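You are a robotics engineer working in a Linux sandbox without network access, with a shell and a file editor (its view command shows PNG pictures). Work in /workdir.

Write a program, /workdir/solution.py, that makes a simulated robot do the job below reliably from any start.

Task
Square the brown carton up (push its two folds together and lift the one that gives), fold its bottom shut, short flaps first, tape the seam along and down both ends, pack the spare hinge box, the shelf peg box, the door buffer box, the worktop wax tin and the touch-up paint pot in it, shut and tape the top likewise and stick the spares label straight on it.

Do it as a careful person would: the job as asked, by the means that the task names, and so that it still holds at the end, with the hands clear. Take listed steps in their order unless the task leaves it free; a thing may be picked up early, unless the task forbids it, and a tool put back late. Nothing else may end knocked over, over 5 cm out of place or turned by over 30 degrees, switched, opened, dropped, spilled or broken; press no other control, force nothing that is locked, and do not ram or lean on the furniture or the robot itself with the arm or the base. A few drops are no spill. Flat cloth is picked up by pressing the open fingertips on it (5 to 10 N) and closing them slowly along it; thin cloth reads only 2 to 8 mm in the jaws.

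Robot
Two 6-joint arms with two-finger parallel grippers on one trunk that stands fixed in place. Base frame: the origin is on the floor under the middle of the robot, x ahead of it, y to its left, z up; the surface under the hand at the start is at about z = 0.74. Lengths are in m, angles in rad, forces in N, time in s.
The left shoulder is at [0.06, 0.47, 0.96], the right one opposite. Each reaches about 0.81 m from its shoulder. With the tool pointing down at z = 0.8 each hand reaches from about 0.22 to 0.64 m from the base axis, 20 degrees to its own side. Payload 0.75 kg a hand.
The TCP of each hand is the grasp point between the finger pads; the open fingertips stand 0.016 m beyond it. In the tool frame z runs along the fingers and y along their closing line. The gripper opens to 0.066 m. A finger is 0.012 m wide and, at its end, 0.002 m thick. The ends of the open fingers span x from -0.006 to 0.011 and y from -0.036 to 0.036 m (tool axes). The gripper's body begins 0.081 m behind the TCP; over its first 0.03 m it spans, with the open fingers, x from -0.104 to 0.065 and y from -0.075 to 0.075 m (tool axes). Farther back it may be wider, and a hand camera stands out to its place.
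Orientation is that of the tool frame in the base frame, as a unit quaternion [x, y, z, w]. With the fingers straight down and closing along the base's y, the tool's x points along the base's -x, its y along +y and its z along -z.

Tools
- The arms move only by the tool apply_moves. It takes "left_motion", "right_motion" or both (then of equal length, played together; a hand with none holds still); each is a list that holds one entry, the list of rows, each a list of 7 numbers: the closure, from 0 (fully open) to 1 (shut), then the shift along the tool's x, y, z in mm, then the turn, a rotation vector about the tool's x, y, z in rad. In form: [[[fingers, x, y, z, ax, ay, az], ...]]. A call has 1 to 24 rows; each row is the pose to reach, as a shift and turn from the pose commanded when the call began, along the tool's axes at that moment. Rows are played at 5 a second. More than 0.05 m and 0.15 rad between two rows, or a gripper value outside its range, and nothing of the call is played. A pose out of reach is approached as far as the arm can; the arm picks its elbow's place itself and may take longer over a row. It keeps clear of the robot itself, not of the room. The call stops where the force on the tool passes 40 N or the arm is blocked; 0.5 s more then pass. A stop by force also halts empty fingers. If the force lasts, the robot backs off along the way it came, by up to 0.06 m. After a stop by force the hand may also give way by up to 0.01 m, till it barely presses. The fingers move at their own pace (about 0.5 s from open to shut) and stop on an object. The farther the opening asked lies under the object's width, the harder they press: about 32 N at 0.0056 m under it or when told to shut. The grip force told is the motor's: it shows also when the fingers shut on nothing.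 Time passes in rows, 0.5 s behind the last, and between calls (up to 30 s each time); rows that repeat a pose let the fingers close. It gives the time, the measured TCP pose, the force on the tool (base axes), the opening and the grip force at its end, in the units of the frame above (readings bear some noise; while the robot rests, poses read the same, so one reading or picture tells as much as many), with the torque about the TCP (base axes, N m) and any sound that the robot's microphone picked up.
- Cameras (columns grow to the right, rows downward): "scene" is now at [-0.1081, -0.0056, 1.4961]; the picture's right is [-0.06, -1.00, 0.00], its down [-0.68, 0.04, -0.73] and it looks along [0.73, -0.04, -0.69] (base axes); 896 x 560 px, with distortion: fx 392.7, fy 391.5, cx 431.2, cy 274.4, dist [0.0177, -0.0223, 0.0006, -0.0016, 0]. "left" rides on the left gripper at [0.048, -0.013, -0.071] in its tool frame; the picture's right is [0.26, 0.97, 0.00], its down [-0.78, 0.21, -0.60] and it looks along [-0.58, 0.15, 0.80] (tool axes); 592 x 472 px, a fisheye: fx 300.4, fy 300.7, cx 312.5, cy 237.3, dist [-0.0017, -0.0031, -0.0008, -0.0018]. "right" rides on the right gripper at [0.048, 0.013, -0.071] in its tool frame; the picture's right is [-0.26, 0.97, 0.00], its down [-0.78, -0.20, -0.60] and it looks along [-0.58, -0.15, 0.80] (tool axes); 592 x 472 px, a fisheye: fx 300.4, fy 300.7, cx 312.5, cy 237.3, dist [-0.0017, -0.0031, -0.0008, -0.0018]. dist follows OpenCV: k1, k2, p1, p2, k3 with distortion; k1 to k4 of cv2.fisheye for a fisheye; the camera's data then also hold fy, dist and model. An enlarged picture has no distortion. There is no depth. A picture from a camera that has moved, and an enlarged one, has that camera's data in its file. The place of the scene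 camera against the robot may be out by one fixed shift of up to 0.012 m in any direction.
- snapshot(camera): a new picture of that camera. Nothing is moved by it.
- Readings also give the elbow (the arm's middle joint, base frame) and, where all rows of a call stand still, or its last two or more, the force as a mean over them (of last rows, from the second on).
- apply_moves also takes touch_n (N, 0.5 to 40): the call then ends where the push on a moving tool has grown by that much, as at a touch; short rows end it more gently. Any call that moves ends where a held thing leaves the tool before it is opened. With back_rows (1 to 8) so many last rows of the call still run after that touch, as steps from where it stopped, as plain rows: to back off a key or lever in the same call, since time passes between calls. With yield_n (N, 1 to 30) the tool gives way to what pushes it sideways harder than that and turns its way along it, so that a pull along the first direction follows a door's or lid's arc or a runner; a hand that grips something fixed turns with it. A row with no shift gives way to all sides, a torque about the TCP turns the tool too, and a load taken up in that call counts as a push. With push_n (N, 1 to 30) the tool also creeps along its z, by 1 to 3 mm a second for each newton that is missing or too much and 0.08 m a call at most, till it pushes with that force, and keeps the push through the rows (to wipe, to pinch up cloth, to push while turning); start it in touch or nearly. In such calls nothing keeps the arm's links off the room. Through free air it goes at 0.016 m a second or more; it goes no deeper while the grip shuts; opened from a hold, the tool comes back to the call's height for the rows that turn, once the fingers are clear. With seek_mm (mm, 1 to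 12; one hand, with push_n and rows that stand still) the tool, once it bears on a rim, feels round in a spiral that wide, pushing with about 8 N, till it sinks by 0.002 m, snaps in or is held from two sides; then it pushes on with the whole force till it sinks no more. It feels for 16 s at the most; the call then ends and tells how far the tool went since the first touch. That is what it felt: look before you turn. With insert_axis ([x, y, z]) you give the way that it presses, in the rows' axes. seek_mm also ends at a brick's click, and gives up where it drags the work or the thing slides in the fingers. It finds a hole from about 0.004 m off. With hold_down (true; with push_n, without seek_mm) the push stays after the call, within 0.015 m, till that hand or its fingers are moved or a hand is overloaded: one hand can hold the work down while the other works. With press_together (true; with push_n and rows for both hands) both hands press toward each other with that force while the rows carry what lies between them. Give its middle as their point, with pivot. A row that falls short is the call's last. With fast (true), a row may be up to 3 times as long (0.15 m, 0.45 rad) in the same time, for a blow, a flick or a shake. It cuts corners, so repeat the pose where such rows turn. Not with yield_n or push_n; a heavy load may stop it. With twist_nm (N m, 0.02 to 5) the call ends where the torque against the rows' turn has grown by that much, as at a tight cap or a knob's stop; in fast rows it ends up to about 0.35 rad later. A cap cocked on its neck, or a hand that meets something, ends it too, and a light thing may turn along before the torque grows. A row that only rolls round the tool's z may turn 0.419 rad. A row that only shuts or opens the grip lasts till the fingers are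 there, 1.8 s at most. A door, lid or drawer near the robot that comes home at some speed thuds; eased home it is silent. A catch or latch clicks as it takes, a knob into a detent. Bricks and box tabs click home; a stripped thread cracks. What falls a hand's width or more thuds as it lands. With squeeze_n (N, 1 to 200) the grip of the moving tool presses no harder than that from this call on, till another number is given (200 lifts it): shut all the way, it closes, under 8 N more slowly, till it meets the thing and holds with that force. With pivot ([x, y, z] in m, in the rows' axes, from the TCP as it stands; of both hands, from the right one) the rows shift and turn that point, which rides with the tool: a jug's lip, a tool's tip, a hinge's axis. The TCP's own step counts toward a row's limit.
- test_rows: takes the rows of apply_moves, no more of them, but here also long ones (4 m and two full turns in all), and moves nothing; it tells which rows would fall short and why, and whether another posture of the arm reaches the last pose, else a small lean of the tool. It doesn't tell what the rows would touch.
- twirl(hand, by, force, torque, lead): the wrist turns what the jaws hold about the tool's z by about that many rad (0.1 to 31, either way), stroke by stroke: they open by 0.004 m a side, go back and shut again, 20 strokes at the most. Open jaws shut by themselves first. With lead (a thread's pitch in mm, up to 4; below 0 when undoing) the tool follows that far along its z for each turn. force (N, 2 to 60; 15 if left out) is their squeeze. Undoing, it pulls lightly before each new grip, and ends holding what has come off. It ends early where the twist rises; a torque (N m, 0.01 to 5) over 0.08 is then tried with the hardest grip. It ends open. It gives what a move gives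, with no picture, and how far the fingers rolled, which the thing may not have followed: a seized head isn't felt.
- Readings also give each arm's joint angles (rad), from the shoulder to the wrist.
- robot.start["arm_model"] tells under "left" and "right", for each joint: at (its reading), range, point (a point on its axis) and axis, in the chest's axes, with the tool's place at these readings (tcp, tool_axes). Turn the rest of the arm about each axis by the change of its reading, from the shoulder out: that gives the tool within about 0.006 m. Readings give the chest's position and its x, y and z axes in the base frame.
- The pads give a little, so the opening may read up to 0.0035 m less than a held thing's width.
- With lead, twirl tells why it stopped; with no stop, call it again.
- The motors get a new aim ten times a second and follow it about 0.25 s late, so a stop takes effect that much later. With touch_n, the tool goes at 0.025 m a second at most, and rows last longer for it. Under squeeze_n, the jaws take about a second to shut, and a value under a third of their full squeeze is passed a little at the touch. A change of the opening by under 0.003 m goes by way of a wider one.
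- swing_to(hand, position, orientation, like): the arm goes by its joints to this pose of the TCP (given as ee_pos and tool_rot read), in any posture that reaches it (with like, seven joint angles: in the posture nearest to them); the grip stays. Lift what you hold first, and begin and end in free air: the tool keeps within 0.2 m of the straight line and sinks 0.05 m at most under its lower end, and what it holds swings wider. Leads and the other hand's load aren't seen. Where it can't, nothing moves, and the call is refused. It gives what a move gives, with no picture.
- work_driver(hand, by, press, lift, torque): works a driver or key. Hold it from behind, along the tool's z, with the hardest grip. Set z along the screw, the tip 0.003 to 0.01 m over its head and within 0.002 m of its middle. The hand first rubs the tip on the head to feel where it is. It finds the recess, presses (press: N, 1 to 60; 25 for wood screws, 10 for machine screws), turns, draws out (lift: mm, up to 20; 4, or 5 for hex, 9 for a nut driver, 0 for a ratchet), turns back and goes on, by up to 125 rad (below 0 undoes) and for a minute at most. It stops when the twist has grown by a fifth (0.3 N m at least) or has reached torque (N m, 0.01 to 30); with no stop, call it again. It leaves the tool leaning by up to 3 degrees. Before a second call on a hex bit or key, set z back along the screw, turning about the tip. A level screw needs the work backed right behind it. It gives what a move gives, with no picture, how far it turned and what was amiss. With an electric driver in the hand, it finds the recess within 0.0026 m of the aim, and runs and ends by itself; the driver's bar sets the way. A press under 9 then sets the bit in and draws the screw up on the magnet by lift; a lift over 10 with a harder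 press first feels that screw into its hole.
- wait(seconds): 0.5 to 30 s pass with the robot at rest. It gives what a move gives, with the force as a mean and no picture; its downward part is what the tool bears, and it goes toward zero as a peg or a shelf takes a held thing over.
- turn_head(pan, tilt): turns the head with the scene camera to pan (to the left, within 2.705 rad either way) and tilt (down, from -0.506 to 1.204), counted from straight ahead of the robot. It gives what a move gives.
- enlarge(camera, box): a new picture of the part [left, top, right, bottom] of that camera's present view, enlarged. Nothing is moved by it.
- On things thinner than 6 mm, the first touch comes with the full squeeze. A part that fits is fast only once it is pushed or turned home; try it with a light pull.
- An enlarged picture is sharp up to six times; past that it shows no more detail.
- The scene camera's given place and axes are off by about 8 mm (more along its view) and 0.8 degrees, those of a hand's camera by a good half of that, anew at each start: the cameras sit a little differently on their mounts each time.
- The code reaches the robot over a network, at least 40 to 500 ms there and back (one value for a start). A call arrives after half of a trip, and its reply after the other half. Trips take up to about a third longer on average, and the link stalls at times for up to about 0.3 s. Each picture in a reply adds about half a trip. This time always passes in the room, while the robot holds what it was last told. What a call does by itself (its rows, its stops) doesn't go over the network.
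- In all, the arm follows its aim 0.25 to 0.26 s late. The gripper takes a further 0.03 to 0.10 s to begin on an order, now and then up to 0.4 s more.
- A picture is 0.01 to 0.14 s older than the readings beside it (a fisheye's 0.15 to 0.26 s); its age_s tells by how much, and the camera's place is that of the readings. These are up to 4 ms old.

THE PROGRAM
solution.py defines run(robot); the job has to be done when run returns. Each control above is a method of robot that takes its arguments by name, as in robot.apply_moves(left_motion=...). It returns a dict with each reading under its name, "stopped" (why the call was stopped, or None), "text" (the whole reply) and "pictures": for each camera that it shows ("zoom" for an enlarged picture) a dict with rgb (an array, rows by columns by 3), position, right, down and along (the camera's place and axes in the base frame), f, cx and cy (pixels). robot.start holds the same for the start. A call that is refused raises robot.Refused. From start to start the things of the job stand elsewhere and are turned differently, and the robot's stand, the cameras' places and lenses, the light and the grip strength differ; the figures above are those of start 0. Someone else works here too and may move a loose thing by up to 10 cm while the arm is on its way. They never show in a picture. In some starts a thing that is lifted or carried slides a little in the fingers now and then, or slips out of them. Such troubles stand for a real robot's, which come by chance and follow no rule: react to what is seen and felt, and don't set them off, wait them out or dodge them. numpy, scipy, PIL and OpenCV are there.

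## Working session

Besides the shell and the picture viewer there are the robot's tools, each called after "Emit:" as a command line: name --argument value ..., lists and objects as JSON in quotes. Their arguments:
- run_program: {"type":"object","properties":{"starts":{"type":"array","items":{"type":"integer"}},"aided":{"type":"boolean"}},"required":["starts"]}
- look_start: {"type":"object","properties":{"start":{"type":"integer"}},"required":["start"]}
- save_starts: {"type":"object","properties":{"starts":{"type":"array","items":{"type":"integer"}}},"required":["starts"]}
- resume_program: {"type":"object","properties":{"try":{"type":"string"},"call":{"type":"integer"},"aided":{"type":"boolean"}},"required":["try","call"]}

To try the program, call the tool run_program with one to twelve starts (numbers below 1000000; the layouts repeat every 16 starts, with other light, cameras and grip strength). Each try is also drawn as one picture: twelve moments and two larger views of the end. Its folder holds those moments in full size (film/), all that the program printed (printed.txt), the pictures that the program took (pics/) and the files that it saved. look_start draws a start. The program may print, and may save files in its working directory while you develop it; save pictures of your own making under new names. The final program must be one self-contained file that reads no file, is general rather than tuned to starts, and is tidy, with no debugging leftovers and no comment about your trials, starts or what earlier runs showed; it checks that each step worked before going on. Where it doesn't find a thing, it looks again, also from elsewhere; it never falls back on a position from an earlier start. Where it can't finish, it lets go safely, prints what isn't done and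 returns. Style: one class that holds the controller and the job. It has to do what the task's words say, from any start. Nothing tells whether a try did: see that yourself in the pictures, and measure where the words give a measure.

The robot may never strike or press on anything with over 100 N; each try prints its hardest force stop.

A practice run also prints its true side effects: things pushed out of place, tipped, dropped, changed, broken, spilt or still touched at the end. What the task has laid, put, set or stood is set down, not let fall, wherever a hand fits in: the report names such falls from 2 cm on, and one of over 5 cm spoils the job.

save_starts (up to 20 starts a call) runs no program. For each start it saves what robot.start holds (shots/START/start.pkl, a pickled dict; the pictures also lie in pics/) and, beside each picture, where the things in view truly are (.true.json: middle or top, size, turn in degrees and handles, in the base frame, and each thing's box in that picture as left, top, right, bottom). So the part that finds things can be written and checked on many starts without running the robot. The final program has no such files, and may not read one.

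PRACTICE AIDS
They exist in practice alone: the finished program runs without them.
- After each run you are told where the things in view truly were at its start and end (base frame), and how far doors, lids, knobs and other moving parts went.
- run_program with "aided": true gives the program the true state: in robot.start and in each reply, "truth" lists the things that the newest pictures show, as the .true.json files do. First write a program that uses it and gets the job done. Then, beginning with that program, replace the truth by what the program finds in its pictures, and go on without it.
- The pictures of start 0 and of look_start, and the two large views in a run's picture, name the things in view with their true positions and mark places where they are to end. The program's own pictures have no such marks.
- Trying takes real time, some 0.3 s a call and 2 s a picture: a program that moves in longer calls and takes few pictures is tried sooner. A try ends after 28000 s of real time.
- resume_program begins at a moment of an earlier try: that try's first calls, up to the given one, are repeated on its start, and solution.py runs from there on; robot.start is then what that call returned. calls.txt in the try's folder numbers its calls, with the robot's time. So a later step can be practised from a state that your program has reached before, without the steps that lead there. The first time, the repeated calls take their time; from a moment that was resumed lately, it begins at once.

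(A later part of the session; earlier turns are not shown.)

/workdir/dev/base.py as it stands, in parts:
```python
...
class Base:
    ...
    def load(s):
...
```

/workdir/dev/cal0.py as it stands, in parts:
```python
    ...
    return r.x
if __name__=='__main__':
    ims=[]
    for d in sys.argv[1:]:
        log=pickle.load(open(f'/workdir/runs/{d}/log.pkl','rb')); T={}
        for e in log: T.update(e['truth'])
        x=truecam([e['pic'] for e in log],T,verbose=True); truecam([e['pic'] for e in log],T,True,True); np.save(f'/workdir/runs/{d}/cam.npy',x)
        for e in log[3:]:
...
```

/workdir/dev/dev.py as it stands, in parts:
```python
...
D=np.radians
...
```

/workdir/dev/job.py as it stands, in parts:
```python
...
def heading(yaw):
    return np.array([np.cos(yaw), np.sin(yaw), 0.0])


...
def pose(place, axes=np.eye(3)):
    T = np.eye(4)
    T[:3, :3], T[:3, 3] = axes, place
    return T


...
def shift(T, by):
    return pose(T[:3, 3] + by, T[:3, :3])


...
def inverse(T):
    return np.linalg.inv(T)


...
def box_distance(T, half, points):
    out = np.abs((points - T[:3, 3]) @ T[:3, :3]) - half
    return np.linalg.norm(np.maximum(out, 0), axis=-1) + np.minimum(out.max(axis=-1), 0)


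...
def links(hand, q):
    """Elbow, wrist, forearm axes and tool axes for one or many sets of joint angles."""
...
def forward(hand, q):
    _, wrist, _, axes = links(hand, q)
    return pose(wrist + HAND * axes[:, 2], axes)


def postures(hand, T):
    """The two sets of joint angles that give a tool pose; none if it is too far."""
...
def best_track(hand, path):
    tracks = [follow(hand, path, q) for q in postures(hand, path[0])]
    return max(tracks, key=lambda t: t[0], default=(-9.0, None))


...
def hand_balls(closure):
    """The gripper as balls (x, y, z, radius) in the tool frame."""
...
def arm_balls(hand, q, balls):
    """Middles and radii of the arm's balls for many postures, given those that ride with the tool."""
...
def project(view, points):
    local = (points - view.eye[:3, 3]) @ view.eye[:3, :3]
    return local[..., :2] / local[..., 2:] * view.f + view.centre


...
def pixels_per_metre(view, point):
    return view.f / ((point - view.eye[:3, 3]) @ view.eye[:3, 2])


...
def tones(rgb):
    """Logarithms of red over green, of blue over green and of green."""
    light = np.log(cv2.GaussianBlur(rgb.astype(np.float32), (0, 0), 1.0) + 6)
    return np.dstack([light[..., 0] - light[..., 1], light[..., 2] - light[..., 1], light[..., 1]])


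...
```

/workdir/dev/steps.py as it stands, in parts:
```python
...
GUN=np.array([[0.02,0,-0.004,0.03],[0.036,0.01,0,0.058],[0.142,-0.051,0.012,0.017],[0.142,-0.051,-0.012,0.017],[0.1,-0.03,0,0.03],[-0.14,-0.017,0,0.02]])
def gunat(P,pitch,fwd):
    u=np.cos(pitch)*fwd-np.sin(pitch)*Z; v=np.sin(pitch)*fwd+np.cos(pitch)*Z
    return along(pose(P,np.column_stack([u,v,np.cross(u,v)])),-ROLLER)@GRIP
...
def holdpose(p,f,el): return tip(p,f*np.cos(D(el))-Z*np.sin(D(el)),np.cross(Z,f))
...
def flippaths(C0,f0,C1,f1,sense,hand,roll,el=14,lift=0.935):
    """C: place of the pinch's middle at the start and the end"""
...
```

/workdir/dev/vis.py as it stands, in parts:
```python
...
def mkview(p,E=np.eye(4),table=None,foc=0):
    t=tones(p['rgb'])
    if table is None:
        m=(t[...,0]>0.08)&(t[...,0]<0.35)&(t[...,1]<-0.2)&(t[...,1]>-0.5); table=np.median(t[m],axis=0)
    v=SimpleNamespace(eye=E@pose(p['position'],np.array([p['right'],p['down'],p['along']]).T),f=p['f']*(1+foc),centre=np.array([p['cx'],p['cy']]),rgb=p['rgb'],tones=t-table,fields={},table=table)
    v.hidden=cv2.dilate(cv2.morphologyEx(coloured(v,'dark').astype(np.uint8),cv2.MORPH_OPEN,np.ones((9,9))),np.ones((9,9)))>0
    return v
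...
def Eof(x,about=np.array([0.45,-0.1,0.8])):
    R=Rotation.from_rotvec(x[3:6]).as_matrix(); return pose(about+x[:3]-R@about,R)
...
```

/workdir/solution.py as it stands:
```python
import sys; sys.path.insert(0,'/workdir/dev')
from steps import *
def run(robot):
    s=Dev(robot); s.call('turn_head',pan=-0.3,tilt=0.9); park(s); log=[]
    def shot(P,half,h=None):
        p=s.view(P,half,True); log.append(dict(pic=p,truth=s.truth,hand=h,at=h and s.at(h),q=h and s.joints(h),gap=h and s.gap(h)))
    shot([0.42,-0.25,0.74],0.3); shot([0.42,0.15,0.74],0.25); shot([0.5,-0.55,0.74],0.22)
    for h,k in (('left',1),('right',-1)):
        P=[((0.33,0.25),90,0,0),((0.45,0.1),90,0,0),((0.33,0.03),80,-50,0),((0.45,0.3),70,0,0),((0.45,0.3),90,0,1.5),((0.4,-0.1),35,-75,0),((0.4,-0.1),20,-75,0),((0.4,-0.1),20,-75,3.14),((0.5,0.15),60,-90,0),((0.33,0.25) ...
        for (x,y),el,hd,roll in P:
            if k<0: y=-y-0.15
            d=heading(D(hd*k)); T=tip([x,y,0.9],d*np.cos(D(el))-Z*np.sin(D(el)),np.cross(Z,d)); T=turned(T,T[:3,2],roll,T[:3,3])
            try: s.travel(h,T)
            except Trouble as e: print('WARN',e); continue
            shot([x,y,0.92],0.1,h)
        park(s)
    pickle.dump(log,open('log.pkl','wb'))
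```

View /workdir/tmp/m.png

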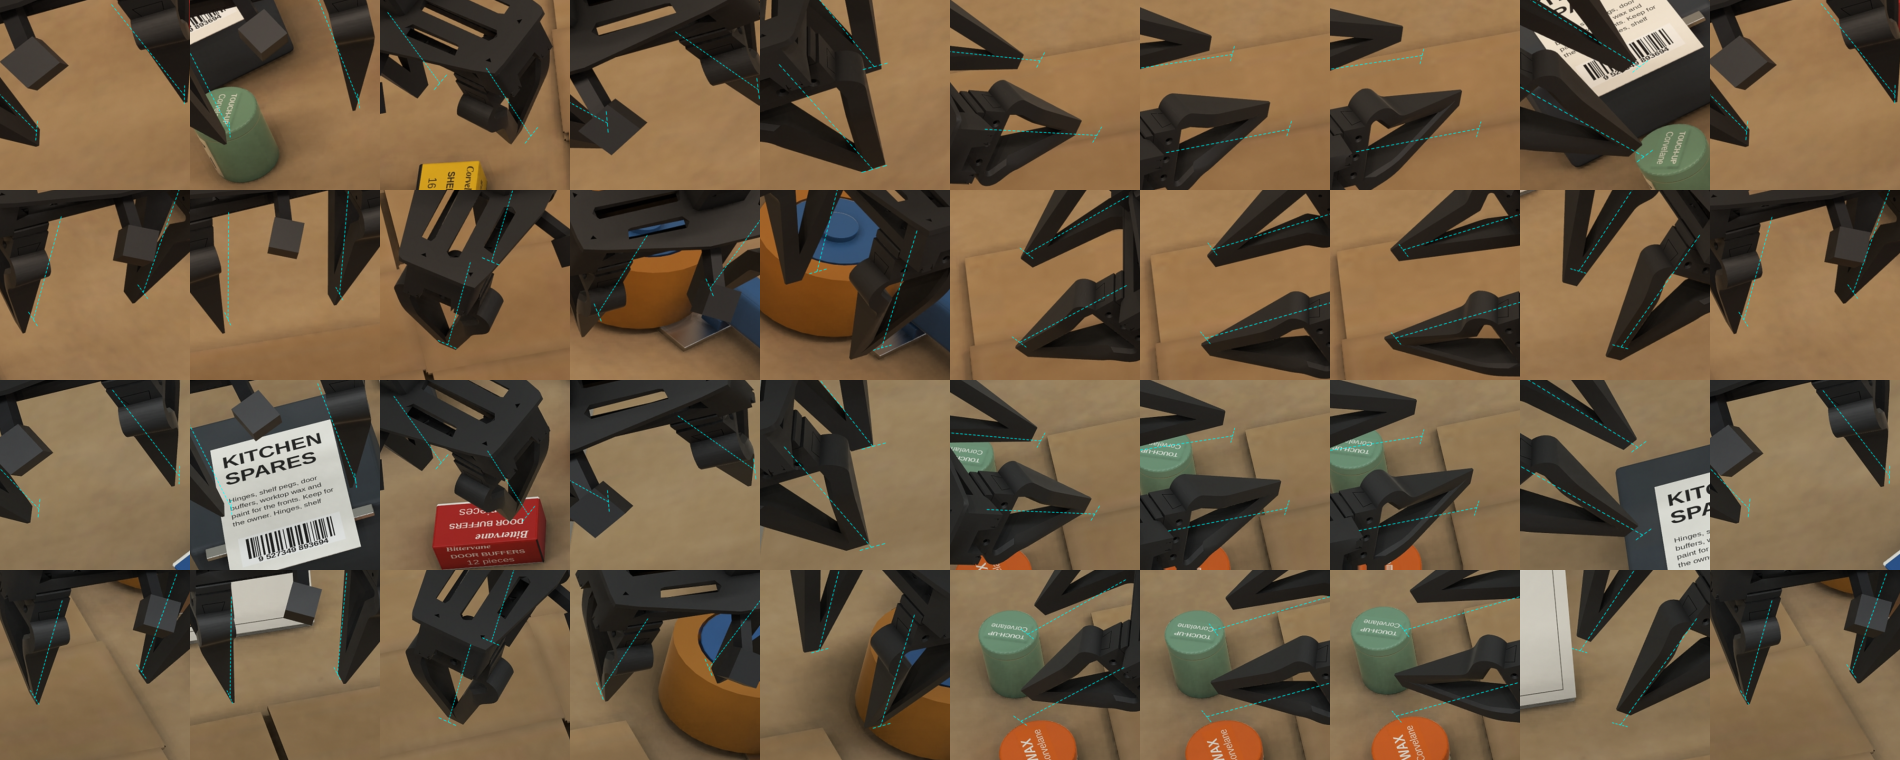

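```bash
cd /workdir/dev; cat > tips.py <<'EOF'
from vis import *
from scipy.optimize import minimize
def finger(sh,g,k):
    a0,b0,a1,b1,t1,c1,d1=sh
    return np.array([(x,k*(g+t),TIP) for x in(a0,b0) for t in (0,0.002)]+[(a1,k*g,-0.03),(b1,k*g,-0.03),(c1,k*(g+t1),-0.03),(d1,k*(g+t1),-0.03)])
def match(v,dark,T,P,R=0.022):
    uv=project(v,put(T,P)); c=uv[:4].mean(0); sc=pixels_per_metre(v,T[:3,3]); L=np.linalg.norm(uv[4:].mean(0)-c); r=int(min(0.02*sc,0.6*L)); S=int(R*sc)
    o=np.floor(c)-r; t=np.zeros((2*r+1,2*r+1),np.uint8); cv2.fillConvexPoly(t,cv2.convexHull(((uv-o)*16).astype(np.int32)),255,cv2.LINE_AA,4)
    yy,xx=np.mgrid[-r:r+1,-r:r+1]; w=((xx**2+yy**2<=r*r)&(cv2.dilate(t,np.ones((21,21),np.uint8))>0)).astype(np.float32); t=t.astype(np.float32)/255
    im=cv2.getRectSubPix(dark,(2*r+1+2*S,)*2,tuple(map(float,np.floor(c))))
    e=(cv2.matchTemplate(im,w*(1-2*t),cv2.TM_CCORR)+(w*t).sum())/(w*t).sum(); i=np.unravel_index(e.argmin(),e.shape)
    return c+np.array(i[::-1])-S,e.min(),c
def darkness(v): return np.clip((-v.tones[...,2]-0.35)/0.4,0,1).astype(np.float32)*(v.tones[...,0]>-0.45)*(v.tones[...,0]<0.2)
SH=np.array([-0.004,0.004,-0.012,0.012,0.018,-0.008,0.008])
if __name__=='__main__':
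    data=[]
    for d in ('068_start3','068_start6'):
        log=pickle.load(open(f'/workdir/runs/{d}/log.pkl','rb')); x=np.load(f'/workdir/runs/{d}/cam.npy')
        for e in log[3:]:
            v=mkview(e['pic'],Eof(x)); dk=darkness(v)
            for k in (1,-1):
                m=match(v,dk,e['at'],finger(SH,e['gap']/2,k))
                if m[1]<0.35: data.append((v,dk,shift(e['at'],v.eye[:3,:2]@(m[0]-m[2])/pixels_per_metre(v,e['at'][:3,3])),e['gap']/2,k))
    print(len(data))
    f=lambda s: np.mean([min(match(v,dk,T,finger(s/1000,g,k),0.004)[1],0.3) for v,dk,T,g,k in data])
    r=minimize(f,SH*1000,method='Nelder-Mead',options=dict(maxfev=350,initial_simplex=np.vstack([SH*1000,SH*1000+3*np.eye(7)]))); print(f(SH*1000),r.fun,r.x)
EOF
time python3 tips.py
```

```text
77
0.18837538690536054 0.08001875324876277 [ -3.06     6.2412 -15.7131  10.0172  22.0108 -21.1656  14.3833]
real	1m10.014s
user	1m9.491s
sys	0m0.592s
```

```bash
cd /workdir/dev; sed -i 's/^SH=.*/SH=np.array([-0.002,0.007,-0.015,0.011,0.022,-0.020,0.015])/' tips.py; cat > tips2.py <<'EOF'
from tips import *
for d in ('068_start3','068_start6'):
    log=pickle.load(open(f'/workdir/runs/{d}/log.pkl','rb')); x0=np.load(f'/workdir/runs/{d}/cam.npy'); obs=[]
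    for i,e in enumerate(log[3:]):
        v=mkview(e['pic'],Eof(x0)); dk=darkness(v); o=f'{i:2d} {e["hand"][0]} q {e["q"].round(2)} fk {(1000*(forward(e["hand"],e["q"])-e["at"])[:3,3]).round(1)}'
        for k in (1,-1):
            m=match(v,dk,e['at'],finger(SH,e['gap']/2,k)); sc=pixels_per_metre(v,e['at'][:3,3])
            o+=f' | {((m[0]-m[2])/sc*1000).round(1)} {m[1]:.2f}'
            if m[1]<0.2: obs.append((mkview(e['pic']),e['hand'],e['q'],e['at'],np.array([0.0025,k*(e['gap']/2+0.001),TIP]),m[0],sc,i))
        if d.endswith('6'): print(o)
    def res(x,pr):
        o=[]
        for v,h,q,T,p,uv,sc,i in obs:
            u=SimpleNamespace(eye=Eof(x0[:6]+x[:6])@v.eye,f=v.f,centre=v.centre); dq=x[6:12] if h=='left' else x[12:18]
            T2=forward(h,q+dq)@inverse(forward(h,q))@T; o+=list((project(u,put(T2,p))-uv)/sc*1000)
        return np.r_[o,x/pr]
    for name,pr in (('none',np.full(18,1e-6)),('cam',np.r_[np.full(6,0.02),np.full(12,1e-6)]),('joints',np.r_[np.full(6,1e-6),np.full(12,0.04)]),('both',np.r_[np.full(6,0.01),np.full(12,0.04)])):
        r=least_squares(res,np.zeros(18),args=(pr,),x_scale=pr,loss='soft_l1'); e=r.fun[:-18]; print(name,'rms',np.sqrt((e**2).mean()).round(2),'max',np.abs(e).max().round(1),(r.x[:6]*1000).round(1),np.degrees(r.x[6:]).round(1))
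    print({o[7]:e[2*j:2*j+2].round(0).tolist() for j,o in enumerate(obs)})
EOF
python3 tips2.py
```

```text
none rms 6.16 max 15.8 [-0. -0.  0.  0. -0.  0.] [ 0. -0. -0. -0. -0. -0.  0.  0.  0.  0. -0.  0.]
cam rms 4.28 max 15.7 [ -6.9  -4.2   8.8  -8.  -11.5  -4.4] [ 0. -0. -0. -0. -0. -0.  0.  0.  0. -0.  0. -0.]
joints rms 2.35 max 7.1 [-0. -0. -0. -0. -0.  0.] [ 1.8  1.4 -1.1 -2.3  0.8 -1.7 -0.   2.4 -1.5  1.   0.1 -1.4]
both rms 0.9 max 4.5 [-17.3  -2.2   7.9  -6.7   0.9   0.1] [ 1.   0.2  0.5 -2.6  1.4 -2.3  0.6  0.   0.8 -0.9  0.1  0.5]
{0: [-0.0, 2.0], 1: [-1.0, 5.0], 2: [2.0, -1.0], 3: [-1.0, -1.0], 4: [0.0, -0.0], 5: [1.0, -0.0], 6: [-0.0, -1.0], 7: [-0.0, 1.0], 8: [1.0, -0.0], 9: [-0.0, 1.0], 10: [0.0, -0.0], 11: [-0.0, 0.0], 12: [-1.0, -1.0], 13: [-1.0, -1.0], 14: [1.0, -0.0], 15: [0.0, -0.0], 16: [-1.0, -0.0], 17: [1.0, 0.0], 18: [-0.0, -0.0], 19: [-0.0, -0.0]}
 0 l q [-0.68  0.08  1.98 -0.    1.09 -0.68] fk [ 0.2  0.  -0.6] | [-3.7  0.5] 0.03 | [-4.4 -3.3] 0.08
 1 l q [-0.76  0.7   0.99 -0.    1.46 -0.76] fk [ 0.2 -0.2 -0.9] | [-4.6 -1.3] 0.24 | [-3.6 -4.6] 0.38
 2 l q [-1.03  0.49  1.38  0.03  1.12 -0.17] fk [ 0.4 -0.6 -0.2] | [-6.4 -0.8] 0.12 | [-7.5 -2.9] 0.07
 3 l q [-0.49  0.13  1.96  0.24  0.76 -0.64] fk [ 0.6  0.3 -0.5] | [9.2 2.5] 0.20 | [-4.7  0.5] 0.05
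 4 l q [-0.41  0.3   1.65 -0.    1.19  1.09] fk [ 0.1 -0.4 -0.5] | [-2.5  0.2] 0.16 | [-3.6 -2.3] 0.04
 5 l q [-0.94  0.65  1.4  -1.09  0.35  1.29] fk [ 0.4 -0.1 -1.1] | [-3.  -5.1] 0.03 | [-3.8 -7.8] 0.09
 6 l q [-0.91  0.67  1.55 -2.18  0.46  2.38] fk [ 0.2 -0.9 -0.5] | [ -4.6 -11.4] 0.03 | [ -4.3 -14.4] 0.06
 7 l q [-0.91  0.68  1.56 -2.2   0.46 -0.75] fk [ 0.7 -0.2 -0.2] | [ -4.4 -16.9] 0.05 | [ -4.4 -14.2] 0.03
 8 l q [-0.45  0.54  1.37 -0.54  1.06  1.35] fk [-0.2 -0.7 -1. ] | [-2.7 -2.5] 0.03 | [-4.  -4.5] 0.26
 9 l q [-0.69  0.08  1.98  0.    1.09 -0.68] fk [-0.1 -0.7 -0. ] | [-4.4  0.5] 0.03 | [-4.7 -2.8] 0.08
10 r q [ 0.26 -0.14  2.23  0.    1.04  0.26] fk [ 0.6  0.1 -0.3] | [-0.5 -3.9] 0.08 | [-0.3  1.3] 0.04
11 r q [0.52 0.37 1.54 0.   1.23 0.52] fk [-0.1  0.8 -0.4] | [-0.5 -6. ] 0.12 | [1.4 0.5] 0.07
12 r q [ 0.82  0.11  1.94  0.01  0.92 -0.06] fk [ 0.3  0.6 -0.3] | [ 2.7 -3.6] 0.05 | [4.7 0. ] 0.30
13 r q [ 0.06  0.    2.12 -0.03  0.67  0.08] fk [-0.1  0.2 -0.6] | [ 2.8 -2.1] 0.08 | [2.3 2.3] 0.17
14 r q [0.05 0.2  1.81 0.   1.13 1.55] fk [ 0.8  0.1 -0.3] | [-1.  -0.5] 0.03 | [-3.1 -1.3] 0.16
15 r q [ 0.71  0.35  1.94 -1.56 -0.48  1.17] fk [ 0.1  0.3 -0.8] | [  1.4 -16.9] 0.10 | [  6.  -14.4] 0.05
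16 r q [ 0.66  0.42  2.05 -1.   -0.74  0.59] fk [ 0.4  0.3 -0.2] | [  3.3 -18.6] 0.08 | [  8.2 -15.9] 0.04
17 r q [ 0.66  0.43  2.05 -0.98 -0.75 -2.55] fk [ 0.1  0.6 -0.3] | [  7.1 -17.3] 0.03 | [  2.7 -19.7] 0.08
18 r q [ 0.14  0.4   1.61  0.58  1.13 -1.68] fk [ 0.4  0.1 -0.4] | [-0.3 -8.3] 0.04 | [ 1.1 -6.9] 0.04
19 r q [ 0.26 -0.14  2.23 -0.    1.05  0.25] fk [0.5 0.2 0. ] | [-0.3 -3.9] 0.08 | [0.3 1.3] 0.04
none rms 7.04 max 19.8 [-0. -0. -0. -0. -0.  0.] [ 0. -0. -0.  0. -0. -0. -0. -0. -0.  0.  0.  0.]
cam rms 5.56 max 15.7 [-0.4 -1.  -6.3 -2.4  1.5 -1.1] [ 0. -0.  0. -0.  0. -0. -0. -0.  0.  0.  0.  0.]
joints rms 1.22 max 3.3 [-0.  0. -0. -0. -0. -0.] [ 1.1  0.3 -0.9 -1.5  1.9 -0.1 -1.5  0.1 -0.3  2.8  0.7  0. ]
both rms 0.77 max 2.7 [ -2.8   2.1  -3.1  -3.  -12.2   2.3] [ 1.   0.1  0.1 -1.9  1.8  0.1 -0.9 -0.2  0.3  2.9  0.6  0.1]
{0: [0.0, 1.0], 2: [2.0, -0.0], 3: [-0.0, -0.0], 4: [1.0, 0.0], 5: [0.0, 0.0], 6: [0.0, -1.0], 7: [-1.0, 1.0], 8: [0.0, -0.0], 9: [1.0, 1.0], 10: [0.0, -0.0], 11: [0.0, -0.0], 12: [-1.0, -1.0], 13: [-0.0, -1.0], 14: [1.0, -0.0], 15: [-0.0, 0.0], 16: [-1.0, -0.0], 17: [1.0, 0.0], 18: [-0.0, -0.0], 19: [-0.0, 0.0]}
```

```bash
cd /workdir/dev; cat > scan3.py <<'EOF'
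from steps import *
W=[(0.15,0.03,53),(0.147,-0.022,62),(0.134,-0.022,65),(0.134,0.005,58),(0.118,0.028,56),(0.08,0.012,60),(0.035,0.012,60),(-0.11,0.012,40),(-0.122,0.012,30),(-0.138,0,28),(-0.125,-0.02,28),(-0.125,-0.055,28),(-0.13,-0.055,50),(-0.165,-0.05,50),(-0.17,0.05,50)]
trunk=(pose([-0.07,0,0.4]),np.array([0.255,0.75,0.435]))
balls=np.vstack([hand_balls(0.67),np.c_[put(inverse(GRIP),GUN[:,:3]),GUN[:,3]]])
for top in (0.929,0.848):
  print('top',top)
  for x in (0.41,0.44):
    for y in (-0.05,-0.1,-0.15,-0.2,-0.25):
        o=f'{x} {y:5.2f} '
        for yaw in (-20,-10,0,10,20,30,40):
            f=heading(D(yaw)); O=np.array([x,y,top]); P=[gunat(O+a*f+h*Z,D(p),f) for a,h,p in W]; r,tr=best_track('right',P)
            if r<-5: o+=f'| {yaw:3d}      -        '; continue
            pts,rr=arm_balls('right',tr,balls); c=(box_distance(*trunk,pts)-rr).min(); d=np.linalg.norm(links('right',tr)[1]-SHOULDER['right'],axis=1).min()
            o+=f'| {yaw:3d} {r:5.2f} {d*1000:3.0f} {c*1000:3.0f} '
        print(o)
EOF
python3 scan3.py
```

```text
top 0.929
0.41 -0.05 | -20  0.10 519  62 | -10 -0.03 451  57 |   0      -        |  10      -        |  20      -        |  30      -        |  40      -        
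0.41 -0.10 | -20  0.05 474  62 | -10 -0.08 405  57 |   0      -        |  10      -        |  20      -        |  30      -        |  40  0.14 141  84 
0.41 -0.15 | -20 -0.01 429  62 | -10      -        |   0      -        |  10      -        |  20      -        |  30 -4.70 131  70 |  40  0.18 147  84 
0.41 -0.20 | -20 -0.08 385  62 | -10      -        |   0      -        |  10      -        |  20      -        |  30 -0.54 135  70 |  40  0.02 169  84 
0.41 -0.25 | -20      -        | -10      -        |   0      -        |  10      -        |  20 -2.81 142  62 |  30 -0.28 156  70 |  40  0.01 200  84 
0.44 -0.05 | -20  0.06 517  88 | -10 -0.06 444  83 |   0      -        |  10      -        |  20      -        |  30      -        |  40      -        
0.44 -0.10 | -20  0.02 470  88 | -10      -        |   0      -        |  10      -        |  20      -        |  30 -0.09 148  97 |  40      -        
0.44 -0.15 | -20 -0.04 424  88 | -10      -        |   0      -        |  10      -        |  20      -        |  30  0.21 134  97 |  40  0.18 160 111 
0.44 -0.20 | -20      -        | -10      -        |   0      -        |  10      -        |  20 -4.92 136  88 |  30 -0.07 137  97 |  40  0.22 180 111 
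0.44 -0.25 | -20      -        | -10      -        |   0      -        |  10      -        |  20 -1.19 134  88 |  30 -0.08 158  97 |  40  0.13 210 111 
top 0.848
0.41 -0.05 | -20  0.13 489  19 | -10 -0.02 426  14 |   0      -        |  10      -        |  20      -        |  30 -1.74 125  28 |  40  0.07  92  42 
0.41 -0.10 | -20  0.08 442  19 | -10 -0.08 379  14 |   0      -        |  10      -        |  20      -        |  30 -4.84  81  28 |  40  0.01  73  42 
0.41 -0.15 | -20  0.01 396  19 | -10      -        |   0      -        |  10      -        |  20 -4.99 109  19 |  30 -4.39  52  28 |  40  0.04  84  42 
0.41 -0.20 | -20 -0.08 351  19 | -10      -        |   0      -        |  10      -        |  20 -4.80  79  19 |  30 -0.23  61  28 |  40  0.16 118  42 
0.41 -0.25 | -20      -        | -10      -        |   0      -        |  10 -4.95 115  14 |  20 -2.54  75  19 |  30  0.03  99  28 |  40  0.19 160  42 
0.44 -0.05 | -20  0.09 489  40 | -10 -0.06 423  33 |   0      -        |  10      -        |  20 -4.98 189  40 |  30 -1.09 127  51 |  40      -        
0.44 -0.10 | -20  0.04 442  40 | -10      -        |   0      -        |  10      -        |  20 -4.93 142  40 |  30 -1.39  85  51 |  40  0.09  97  64 
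0.44 -0.15 | -20 -0.03 395  40 | -10      -        |   0      -        |  10      -        |  20 -4.99  98  40 |  30 -0.05  57  51 |  40  0.12 105  64 
0.44 -0.20 | -20      -        | -10      -        |   0      -        |  10      -        |  20 -4.72  63  40 |  30 -0.02  66  51 |  40  0.21 134  64 
0.44 -0.25 | -20      -        | -10      -        |   0      -        |  10 -4.97  94  33 |  20 -0.99  58  40 |  30  0.10 102  51 |  40  0.31 172  64 
```

```bash
cd /workdir/dev; cat > scan4.py <<'EOF'
from steps import *
W=[(0.15,0.03,53),(0.134,-0.022,65),(0.118,0.028,56),(0.035,0.012,60),(-0.05,0.012,50),(-0.11,0.012,40),(-0.122,0.012,30),(-0.125,-0.055,28),(-0.13,-0.055,50),(-0.17,0.05,50)]
for top,x,y,yaw in ((0.929,0.42,-0.165,15),(0.929,0.42,-0.165,35),(0.848,0.42,-0.22,35),(0.848,0.42,-0.1,-20)):
    f=heading(D(yaw)); O=np.array([x,y,top]); print(top,x,y,yaw)
    for a,h,p in W:
        T=gunat(O+a*f+h*Z,D(p),f); print('  ',(T[:3,3]-HAND*T[:3,2]).round(2),*[np.degrees(q).round().astype(int) for q in postures('right',T)])
print(np.degrees(Q_MIN),np.degrees(Q_MAX))
EOF
python3 scan4.py
```

```text
0.929 0.42 -0.165 15
   [ 0.38 -0.27  1.3 ] [32  5 77 19 57 94] [  32    5   77 -161  -57  -86]
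   [ 0.44 -0.25  1.28] [30 16 64 21 70 97] [  30   16   64 -159  -70  -83]
   [ 0.37 -0.27  1.31] [33  2 78 18 61 96] [  33    2   78 -162  -61  -84]
   [ 0.31 -0.28  1.3 ] [ 36  -8  91  17  61 101] [  36   -8   91 -163  -61  -79]
   [ 0.17 -0.32  1.27] [ 53 -33 119   0  48 118] [  53  -33  119 -180  -48  -62]
   [ 0.06 -0.35  1.22] [ 89 -47 134 -41  53 164] [ 89 -47 134 139 -53 -16]
   [ 0.01 -0.37  1.17] [ 117  -47  145  -64   70 -167] [117 -47 145 116 -70  13]
   [-0.   -0.37  1.09] [ 122  -40  157  -73   68 -145] [122 -40 157 107 -68  35]
   [ 0.09 -0.34  1.2 ] [ 75 -44 137 -23  44 150] [ 75 -44 137 157 -44 -30]
   [ 0.06 -0.35  1.31] [ 92 -45 117 -29  70 158] [ 92 -45 117 151 -70 -22]
0.929 0.42 -0.165 35
   [ 0.42 -0.27  1.3 ] [29 11 69 33 69 72] [  29   11   69 -147  -69 -108]
   [ 0.47 -0.24  1.28] [30 24 52 29 83 80] [  30   24   52 -151  -83 -100]
   [ 0.41 -0.28  1.31] [29  8 71 32 73 73] [  29    8   71 -148  -73 -107]
   [ 0.36 -0.31  1.3 ] [28 -4 86 32 74 73] [  28   -4   86 -148  -74 -107]
   [ 0.24 -0.4   1.27] [ 22 -31 118  39  66  60] [  22  -31  118 -141  -66 -120]
   [ 0.15 -0.46  1.22] [  5 -55 137  50  73  43] [   5  -55  137 -130  -73 -137]
   [ 0.1  -0.49  1.17] [-31 -66 150  64  98  18] [ -31  -66  150 -116  -98 -162]
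   [ 0.09 -0.5   1.09] [-43 -67 165  62 103  -2] [ -43  -67  165 -118 -103  178]
   [ 0.17 -0.44  1.2 ] [ 13 -48 139  43  68  49] [  13  -48  139 -137  -68 -131]
   [ 0.14 -0.47  1.31] [  3 -51 120  44  91  57] [   3  -51  120 -136  -91 -123]
0.848 0.42 -0.22 35
   [ 0.42 -0.33  1.22] [22  5 92 41 60 54] [  22    5   92 -139  -60 -126]
   [ 0.47 -0.29  1.2 ] [23 17 79 34 69 64] [  23   17   79 -146  -69 -116]
   [ 0.41 -0.34  1.22] [21  3 93 39 63 56] [  21    3   93 -141  -63 -124]
   [ 0.36 -0.37  1.22] [ 19  -8 106  38  66  55] [  19   -8  106 -142  -66 -125]
   [ 0.24 -0.45  1.19] [  6 -33 134  48  66  36] [   6  -33  134 -132  -66 -144]
   [ 0.15 -0.52  1.14] [-28 -51 151  54  90   9] [ -28  -51  151 -126  -90 -171]
   [ 0.1  -0.55  1.09] [-63 -49 161  49 110 -24] [ -63  -49  161 -131 -110  156]
   [ 0.09 -0.56  1.01] [-69 -27 172  41  91 -52] [ -69  -27  172 -139  -91  128]
   [ 0.17 -0.5   1.12] [-14 -44 153  49  75  16] [ -14  -44  153 -131  -75 -164]
   [ 0.14 -0.52  1.22] [-32 -53 136  47 106  23] [ -32  -53  136 -133 -106 -157]
0.848 0.42 -0.1 -20
   [ 0.33 -0.16  1.22] [ 49  10  85 -27  47 162] [ 49  10  85 153 -47 -18]
   [ 0.39 -0.18  1.2 ] [ 42  16  81  -9  49 149] [ 42  16  81 171 -49 -31]
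   [ 0.32 -0.16  1.22] [ 51   9  85 -25  50 162] [ 51   9  85 155 -50 -18]
   [ 0.26 -0.14  1.22] [ 59   6  89 -26  53 171] [ 59   6  89 154 -53  -9]
   [ 0.13 -0.09  1.19] [  80    7   95  -47   61 -162] [ 80   7  95 133 -61  18]
   [ 0.02 -0.05  1.14] [  95   16   92  -58   73 -149] [ 95  16  92 122 -73  31]
   [-0.03 -0.03  1.09] [ 102   24   90  -65   81 -143] [102  24  90 115 -81  37]
   [-0.04 -0.02  1.01] [ 103   32   92  -68   78 -133] [103  32  92 112 -78  47]
   [ 0.05 -0.06  1.12] [  91   15   98  -52   62 -146] [ 91  15  98 128 -62  34]
   [ 0.01 -0.04  1.22] [  96   13   79  -47   79 -158] [ 96  13  79 133 -79  22]
[-174.9813 -103.9918    2.0054 -174.9813 -104.9659 -174.9813] [174.9813  69.9581 177.9607 174.9813 125.9934 174.9813]
```

```bash
cd /workdir/dev; cat > scan3.py <<'EOF'
from steps import *
W=[(0.15,0.03,53),(0.147,-0.022,62),(0.134,-0.022,65),(0.134,0.005,58),(0.118,0.028,56),(0.08,0.012,60),(0.035,0.012,60),(-0.11,0.012,40),(-0.122,0.012,30),(-0.138,0,28),(-0.125,-0.02,28),(-0.125,-0.055,28),(-0.13,-0.055,50),(-0.165,-0.05,50),(-0.17,0.03,45)]
def reach(h,tr): return np.linalg.norm(links(h,tr)[1]-SHOULDER[h],axis=1)
for top in (0.929,0.848):
  print('top',top,' gun room, nearest, farthest | left hold distance')
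  for x in (0.40,0.43):
    for y in (-0.09,-0.12,-0.15,-0.18):
        o=f'{x} {y:5.2f} '
        for yaw in (35,42,50,57,65):
            f=heading(D(yaw)); n=np.cross(f,Z); O=np.array([x,y,top]); P=[gunat(O+a*f+h*Z,D(p),f) for a,h,p in W]; r,tr=best_track('right',P)
            L=holdpose(O-0.05*f+0.008*Z,heading(D(yaw-90-15)),33); dl=np.linalg.norm(L[:3,3]-HAND*L[:3,2]-SHOULDER['left'])
            if r<-5: o+=f'| {yaw:2d}      -        {dl*1000:3.0f} '; continue
            d=reach('right',tr); o+=f'| {yaw:2d} {r:5.2f} {d.min()*1000:3.0f} {d.max()*1000:3.0f} {dl*1000:3.0f} '
        print(o)
print('flip')
for x,y in ((0.41,-0.12),(0.41,-0.16),(0.43,-0.14)):
    o=f'{x} {y}'
    for yaw in (20,30,40,50):
        f=heading(D(yaw)); C=np.array([x,y,0.847]); C1=np.array([x,y,0.822])
        o+=f' | {yaw} '+str([[round(float(max(best_track(h,flippaths(C,f,C1,f,sn,h,r,18))[0] for r in (1,-1))),2) for h in HANDS] for sn in (1,-1)])
    print(o)
EOF
python3 scan3.py
```

```text
top 0.929  gun room, nearest, farthest | left hold distance
0.4 -0.09 | 35  0.08 138 589 490 | 42  0.12 142 598 494 | 50      -        503 | 57      -        514 | 65      -        530 
0.4 -0.12 | 35  0.05 132 574 516 | 42  0.25 144 583 521 | 50  0.21 181 593 530 | 57  0.04 224 602 541 | 65      -        557 
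0.4 -0.15 | 35 -0.39 132 560 542 | 42  0.12 151 569 547 | 50  0.25 193 579 557 | 57  0.22 237 587 569 | 65  0.15 292 597 585 
0.4 -0.18 | 35 -0.33 139 548 569 | 42  0.03 164 556 575 | 50  0.14 208 566 585 | 57  0.13 253 574 597 | 65  0.10 307 583 614 
0.43 -0.09 | 35      -        505 | 42      -        508 | 50      -        516 | 57      -        526 | 65      -        540 
0.43 -0.12 | 35  0.18 138 595 530 | 42 -0.03 158 604 534 | 50      -        542 | 57      -        553 | 65      -        568 
0.43 -0.15 | 35  0.23 138 581 556 | 42  0.26 165 590 560 | 50  0.07 211 600 569 | 57      -        580 | 65      -        595 
0.43 -0.18 | 35  0.10 145 569 582 | 42  0.24 177 578 587 | 50  0.24 225 588 596 | 57  0.16 273 596 607 | 65 -0.08 329 605 623 
top 0.848  gun room, nearest, farthest | left hold distance
0.4 -0.09 | 35 -1.93  68 549 481 | 42  0.01  75 559 485 | 50  0.18 124 570 494 | 57  0.36 178 579 505 | 65  0.27 241 589 521 
0.4 -0.12 | 35 -0.30  53 533 507 | 42  0.02  78 542 512 | 50  0.21 134 553 522 | 57  0.40 189 562 533 | 65  0.44 252 573 549 
0.4 -0.15 | 35 -0.22  53 518 534 | 42  0.07  91 527 539 | 50  0.27 150 538 549 | 57  0.41 204 547 561 | 65  0.37 266 557 578 
0.4 -0.18 | 35 -0.06  68 504 561 | 42  0.14 111 514 567 | 50  0.33 169 524 577 | 57  0.34 222 533 589 | 65  0.31 282 543 606 
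0.43 -0.09 | 35  0.03  79 571 497 | 42  0.10  99 580 500 | 50  0.24 152 591 507 | 57  0.06 205 601 517 | 65      -        532 
0.43 -0.12 | 35 -0.01  67 555 522 | 42  0.10 101 565 526 | 50  0.30 160 576 534 | 57  0.33 215 585 545 | 65  0.18 279 595 560 
0.43 -0.15 | 35 -0.01  67 541 548 | 42  0.14 112 550 552 | 50  0.35 173 561 561 | 57  0.47 228 570 572 | 65  0.39 291 580 588 
0.43 -0.18 | 35  0.03  79 528 574 | 42  0.20 129 537 579 | 50  0.41 190 548 589 | 57  0.40 245 556 600 | 65  0.34 306 566 616 
flip
0.41 -0.12 | 20 [[0.13, 0.37], [0.17, 0.37]] | 30 [[-0.07, 0.24], [-0.07, 0.24]] | 40 [[0.13, 0.06], [0.1, 0.06]] | 50 [[0.37, -9.0], [0.32, -9.0]]
0.41 -0.16 | 20 [[0.14, 0.38], [0.17, 0.38]] | 30 [[-0.06, 0.25], [-0.06, 0.25]] | 40 [[0.23, 0.08], [0.19, 0.08]] | 50 [[0.38, -9.0], [0.38, -9.0]]
0.43 -0.14 | 20 [[0.18, 0.33], [0.22, 0.33]] | 30 [[-0.06, 0.19], [-0.05, 0.19]] | 40 [[0.15, -0.03], [0.12, -0.03]] | 50 [[0.41, -9.0], [0.37, -9.0]]
```

```bash
cd /workdir; for r in 034 035 036 037; do echo "#### $r"; tail -n +3 runs/${r}*/solution.py | cut -c1-250 | tail -14; grep -E "T\[" runs/${r}*/printed.txt | cut -c1-130 | tail -6; done; python3 dev/mont.py 036 zoom 5 380
```

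```text
#### 034
    a1=hor(D(-145)); K2=kframe([0.45,-0.17,0.74+0.134],a1,-Z)
    path=[shift(K0,0.03*Z)]+[between(K0,K2,t) for t in np.linspace(0,1,7)[1:]]
    for T,z in zip(path[1:],(0.90,0.92,0.925,0.925,0.92,0.895)): T[2,3]=z
    path.append(K2); best=None
    for p in (15,25,35):
      for sg in (1,-1):
        g=frame([0.12,-0.108,0],np.cos(D(p))*Y-np.sin(D(p))*e,y=sg*np.cross(Y,e))
        P=[along(K0@g,[0,0,-0.05]),K0@g]+[K@g for K in path]; P.append(along(P[-1],[0,0,-0.05])); m=branch('right',P)[0]; print(p,sg,round(m,2))
        if best is None or m>best[0]: best=(m,P)
    P=best[1]
    s.by('left',0.15*Z); s.swing('left',down([0.35,0.3,1.05])); s.by('right',0.1*Z)
    s.reach('right',[shift(P[0],0.08*Z)]+P); s.mv('right',P[:2],step=0.015); s.go(gr=1.,hold=2); s.show('grip',['right'])
    s.mv('right',P[2:-2]); s.look([0.45,-0.17,0.88]); s.mv('right',P[-2],step=0.005); s.go(gr=0.); s.mv('right',P[-1]); s.by('right',-0.12*Y+0.03*Z)
    s.look([0.45,-0.17,0.88]); print(s.truth['brown carton'],s.truth.get('brown carton inside'))
#### 035
    a1=hor(D(-145)); K2=kframe([0.45,-0.17,0.74+0.134],a1,-Z)
    path=[shift(K0,0.03*Z)]+[between(K0,K2,t) for t in np.linspace(0,1,7)[1:]]
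    for T,z in zip(path[1:],(0.90,0.92,0.925,0.925,0.92,0.895)): T[2,3]=z
    path.append(K2); best=None
    for p in (15,25,35):
      for sg in (1,-1):
        g=frame([0.12,-0.108,0],np.cos(D(p))*Y-np.sin(D(p))*e,y=sg*np.cross(Y,e))
        P=[along(K0@g,[0,0,-0.05]),K0@g]+[K@g for K in path]; P.append(along(P[-1],[0,0,-0.05])); m=branch('right',P)[0]; print(p,sg,round(m,2))
        if best is None or m>best[0]: best=(m,P)
    P=best[1]
    s.by('left',0.15*Z); s.swing('left',down([0.35,0.3,1.05])); s.by('right',0.1*Z)
    s.reach('right',[shift(P[0],0.08*Z)]+P); s.mv('right',P[:2],step=0.015); s.go(gr=1.,hold=2); s.show('grip',['right'])
    s.mv('right',P[2:-2]); s.look([0.45,-0.17,0.88]); s.mv('right',P[-2],step=0.005); s.go(gr=0.); s.mv('right',P[-1]); s.by('right',-0.12*Y+0.03*Z)
    s.look([0.45,-0.17,0.88]); print(s.truth['brown carton'],s.truth.get('brown carton inside'))
#### 036
def run(robot):
    s=Dev(robot); park(s); C,a,b=s.lying(); print([n for n in s.things])
    crack(s,C,a,b); s.view(C+0.08*a+0.05*Z); s.call('wait',seconds=8); s.view(C+0.08*a+0.05*Z); s.show('cracked')
    s.go('left',[shift(s.aim['left'],0.018*Z),shift(s.aim['left'],0.05*Z-0.03*b)],step=0.006); s.view(C+0.08*a+0.05*Z); s.mark('released')
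    print(s.truth['brown carton'])
   T[16] wall 35.9 | bot L0.1 R1.9 F-0.6 B-0.1 | top R-0.0 B0.0 | ([0.507, -0.137, 0.742], -114.0, 0)
   T[18] wall 36.4 | bot L0.1 R1.9 F-0.6 B-0.1 | top R-0.0 B0.0 | ([0.507, -0.136, 0.742], -114.0, 0)
   T[20] wall 22.7 | bot L0.1 R1.3 F-1.2 B-0.1 | top R-0.0 B0.0 | ([0.514, -0.125, 0.753], -114.0, 5)
#### 037
def run(robot):
    s=Dev(robot); s.n=81; s.closure['left']=1.; s.call('snapshot',camera='scene'); C=np.array([0.537,-0.137,0.74]); a=heading(D(-118)); b=np.cross(Z,a); s.true_things()
    s.things['carton']=(flat(C+0.035*a+0.08*Z,np.arctan2(a[1],a[0])),np.array([0.155,0.135,0.08])); park(s)
    standup(s,C,a,b,D(66.3),(0.43,-0.17),heading(D(-145)))
    s.travel('right',tool([0.28,-0.62,1.08],-Z,Y)); s.view([0.45,-0.17,0.88]); print(s.truth['brown carton']); s.mark('stood')
/workdir/runs/036_start13 3 (1140, 238)
```

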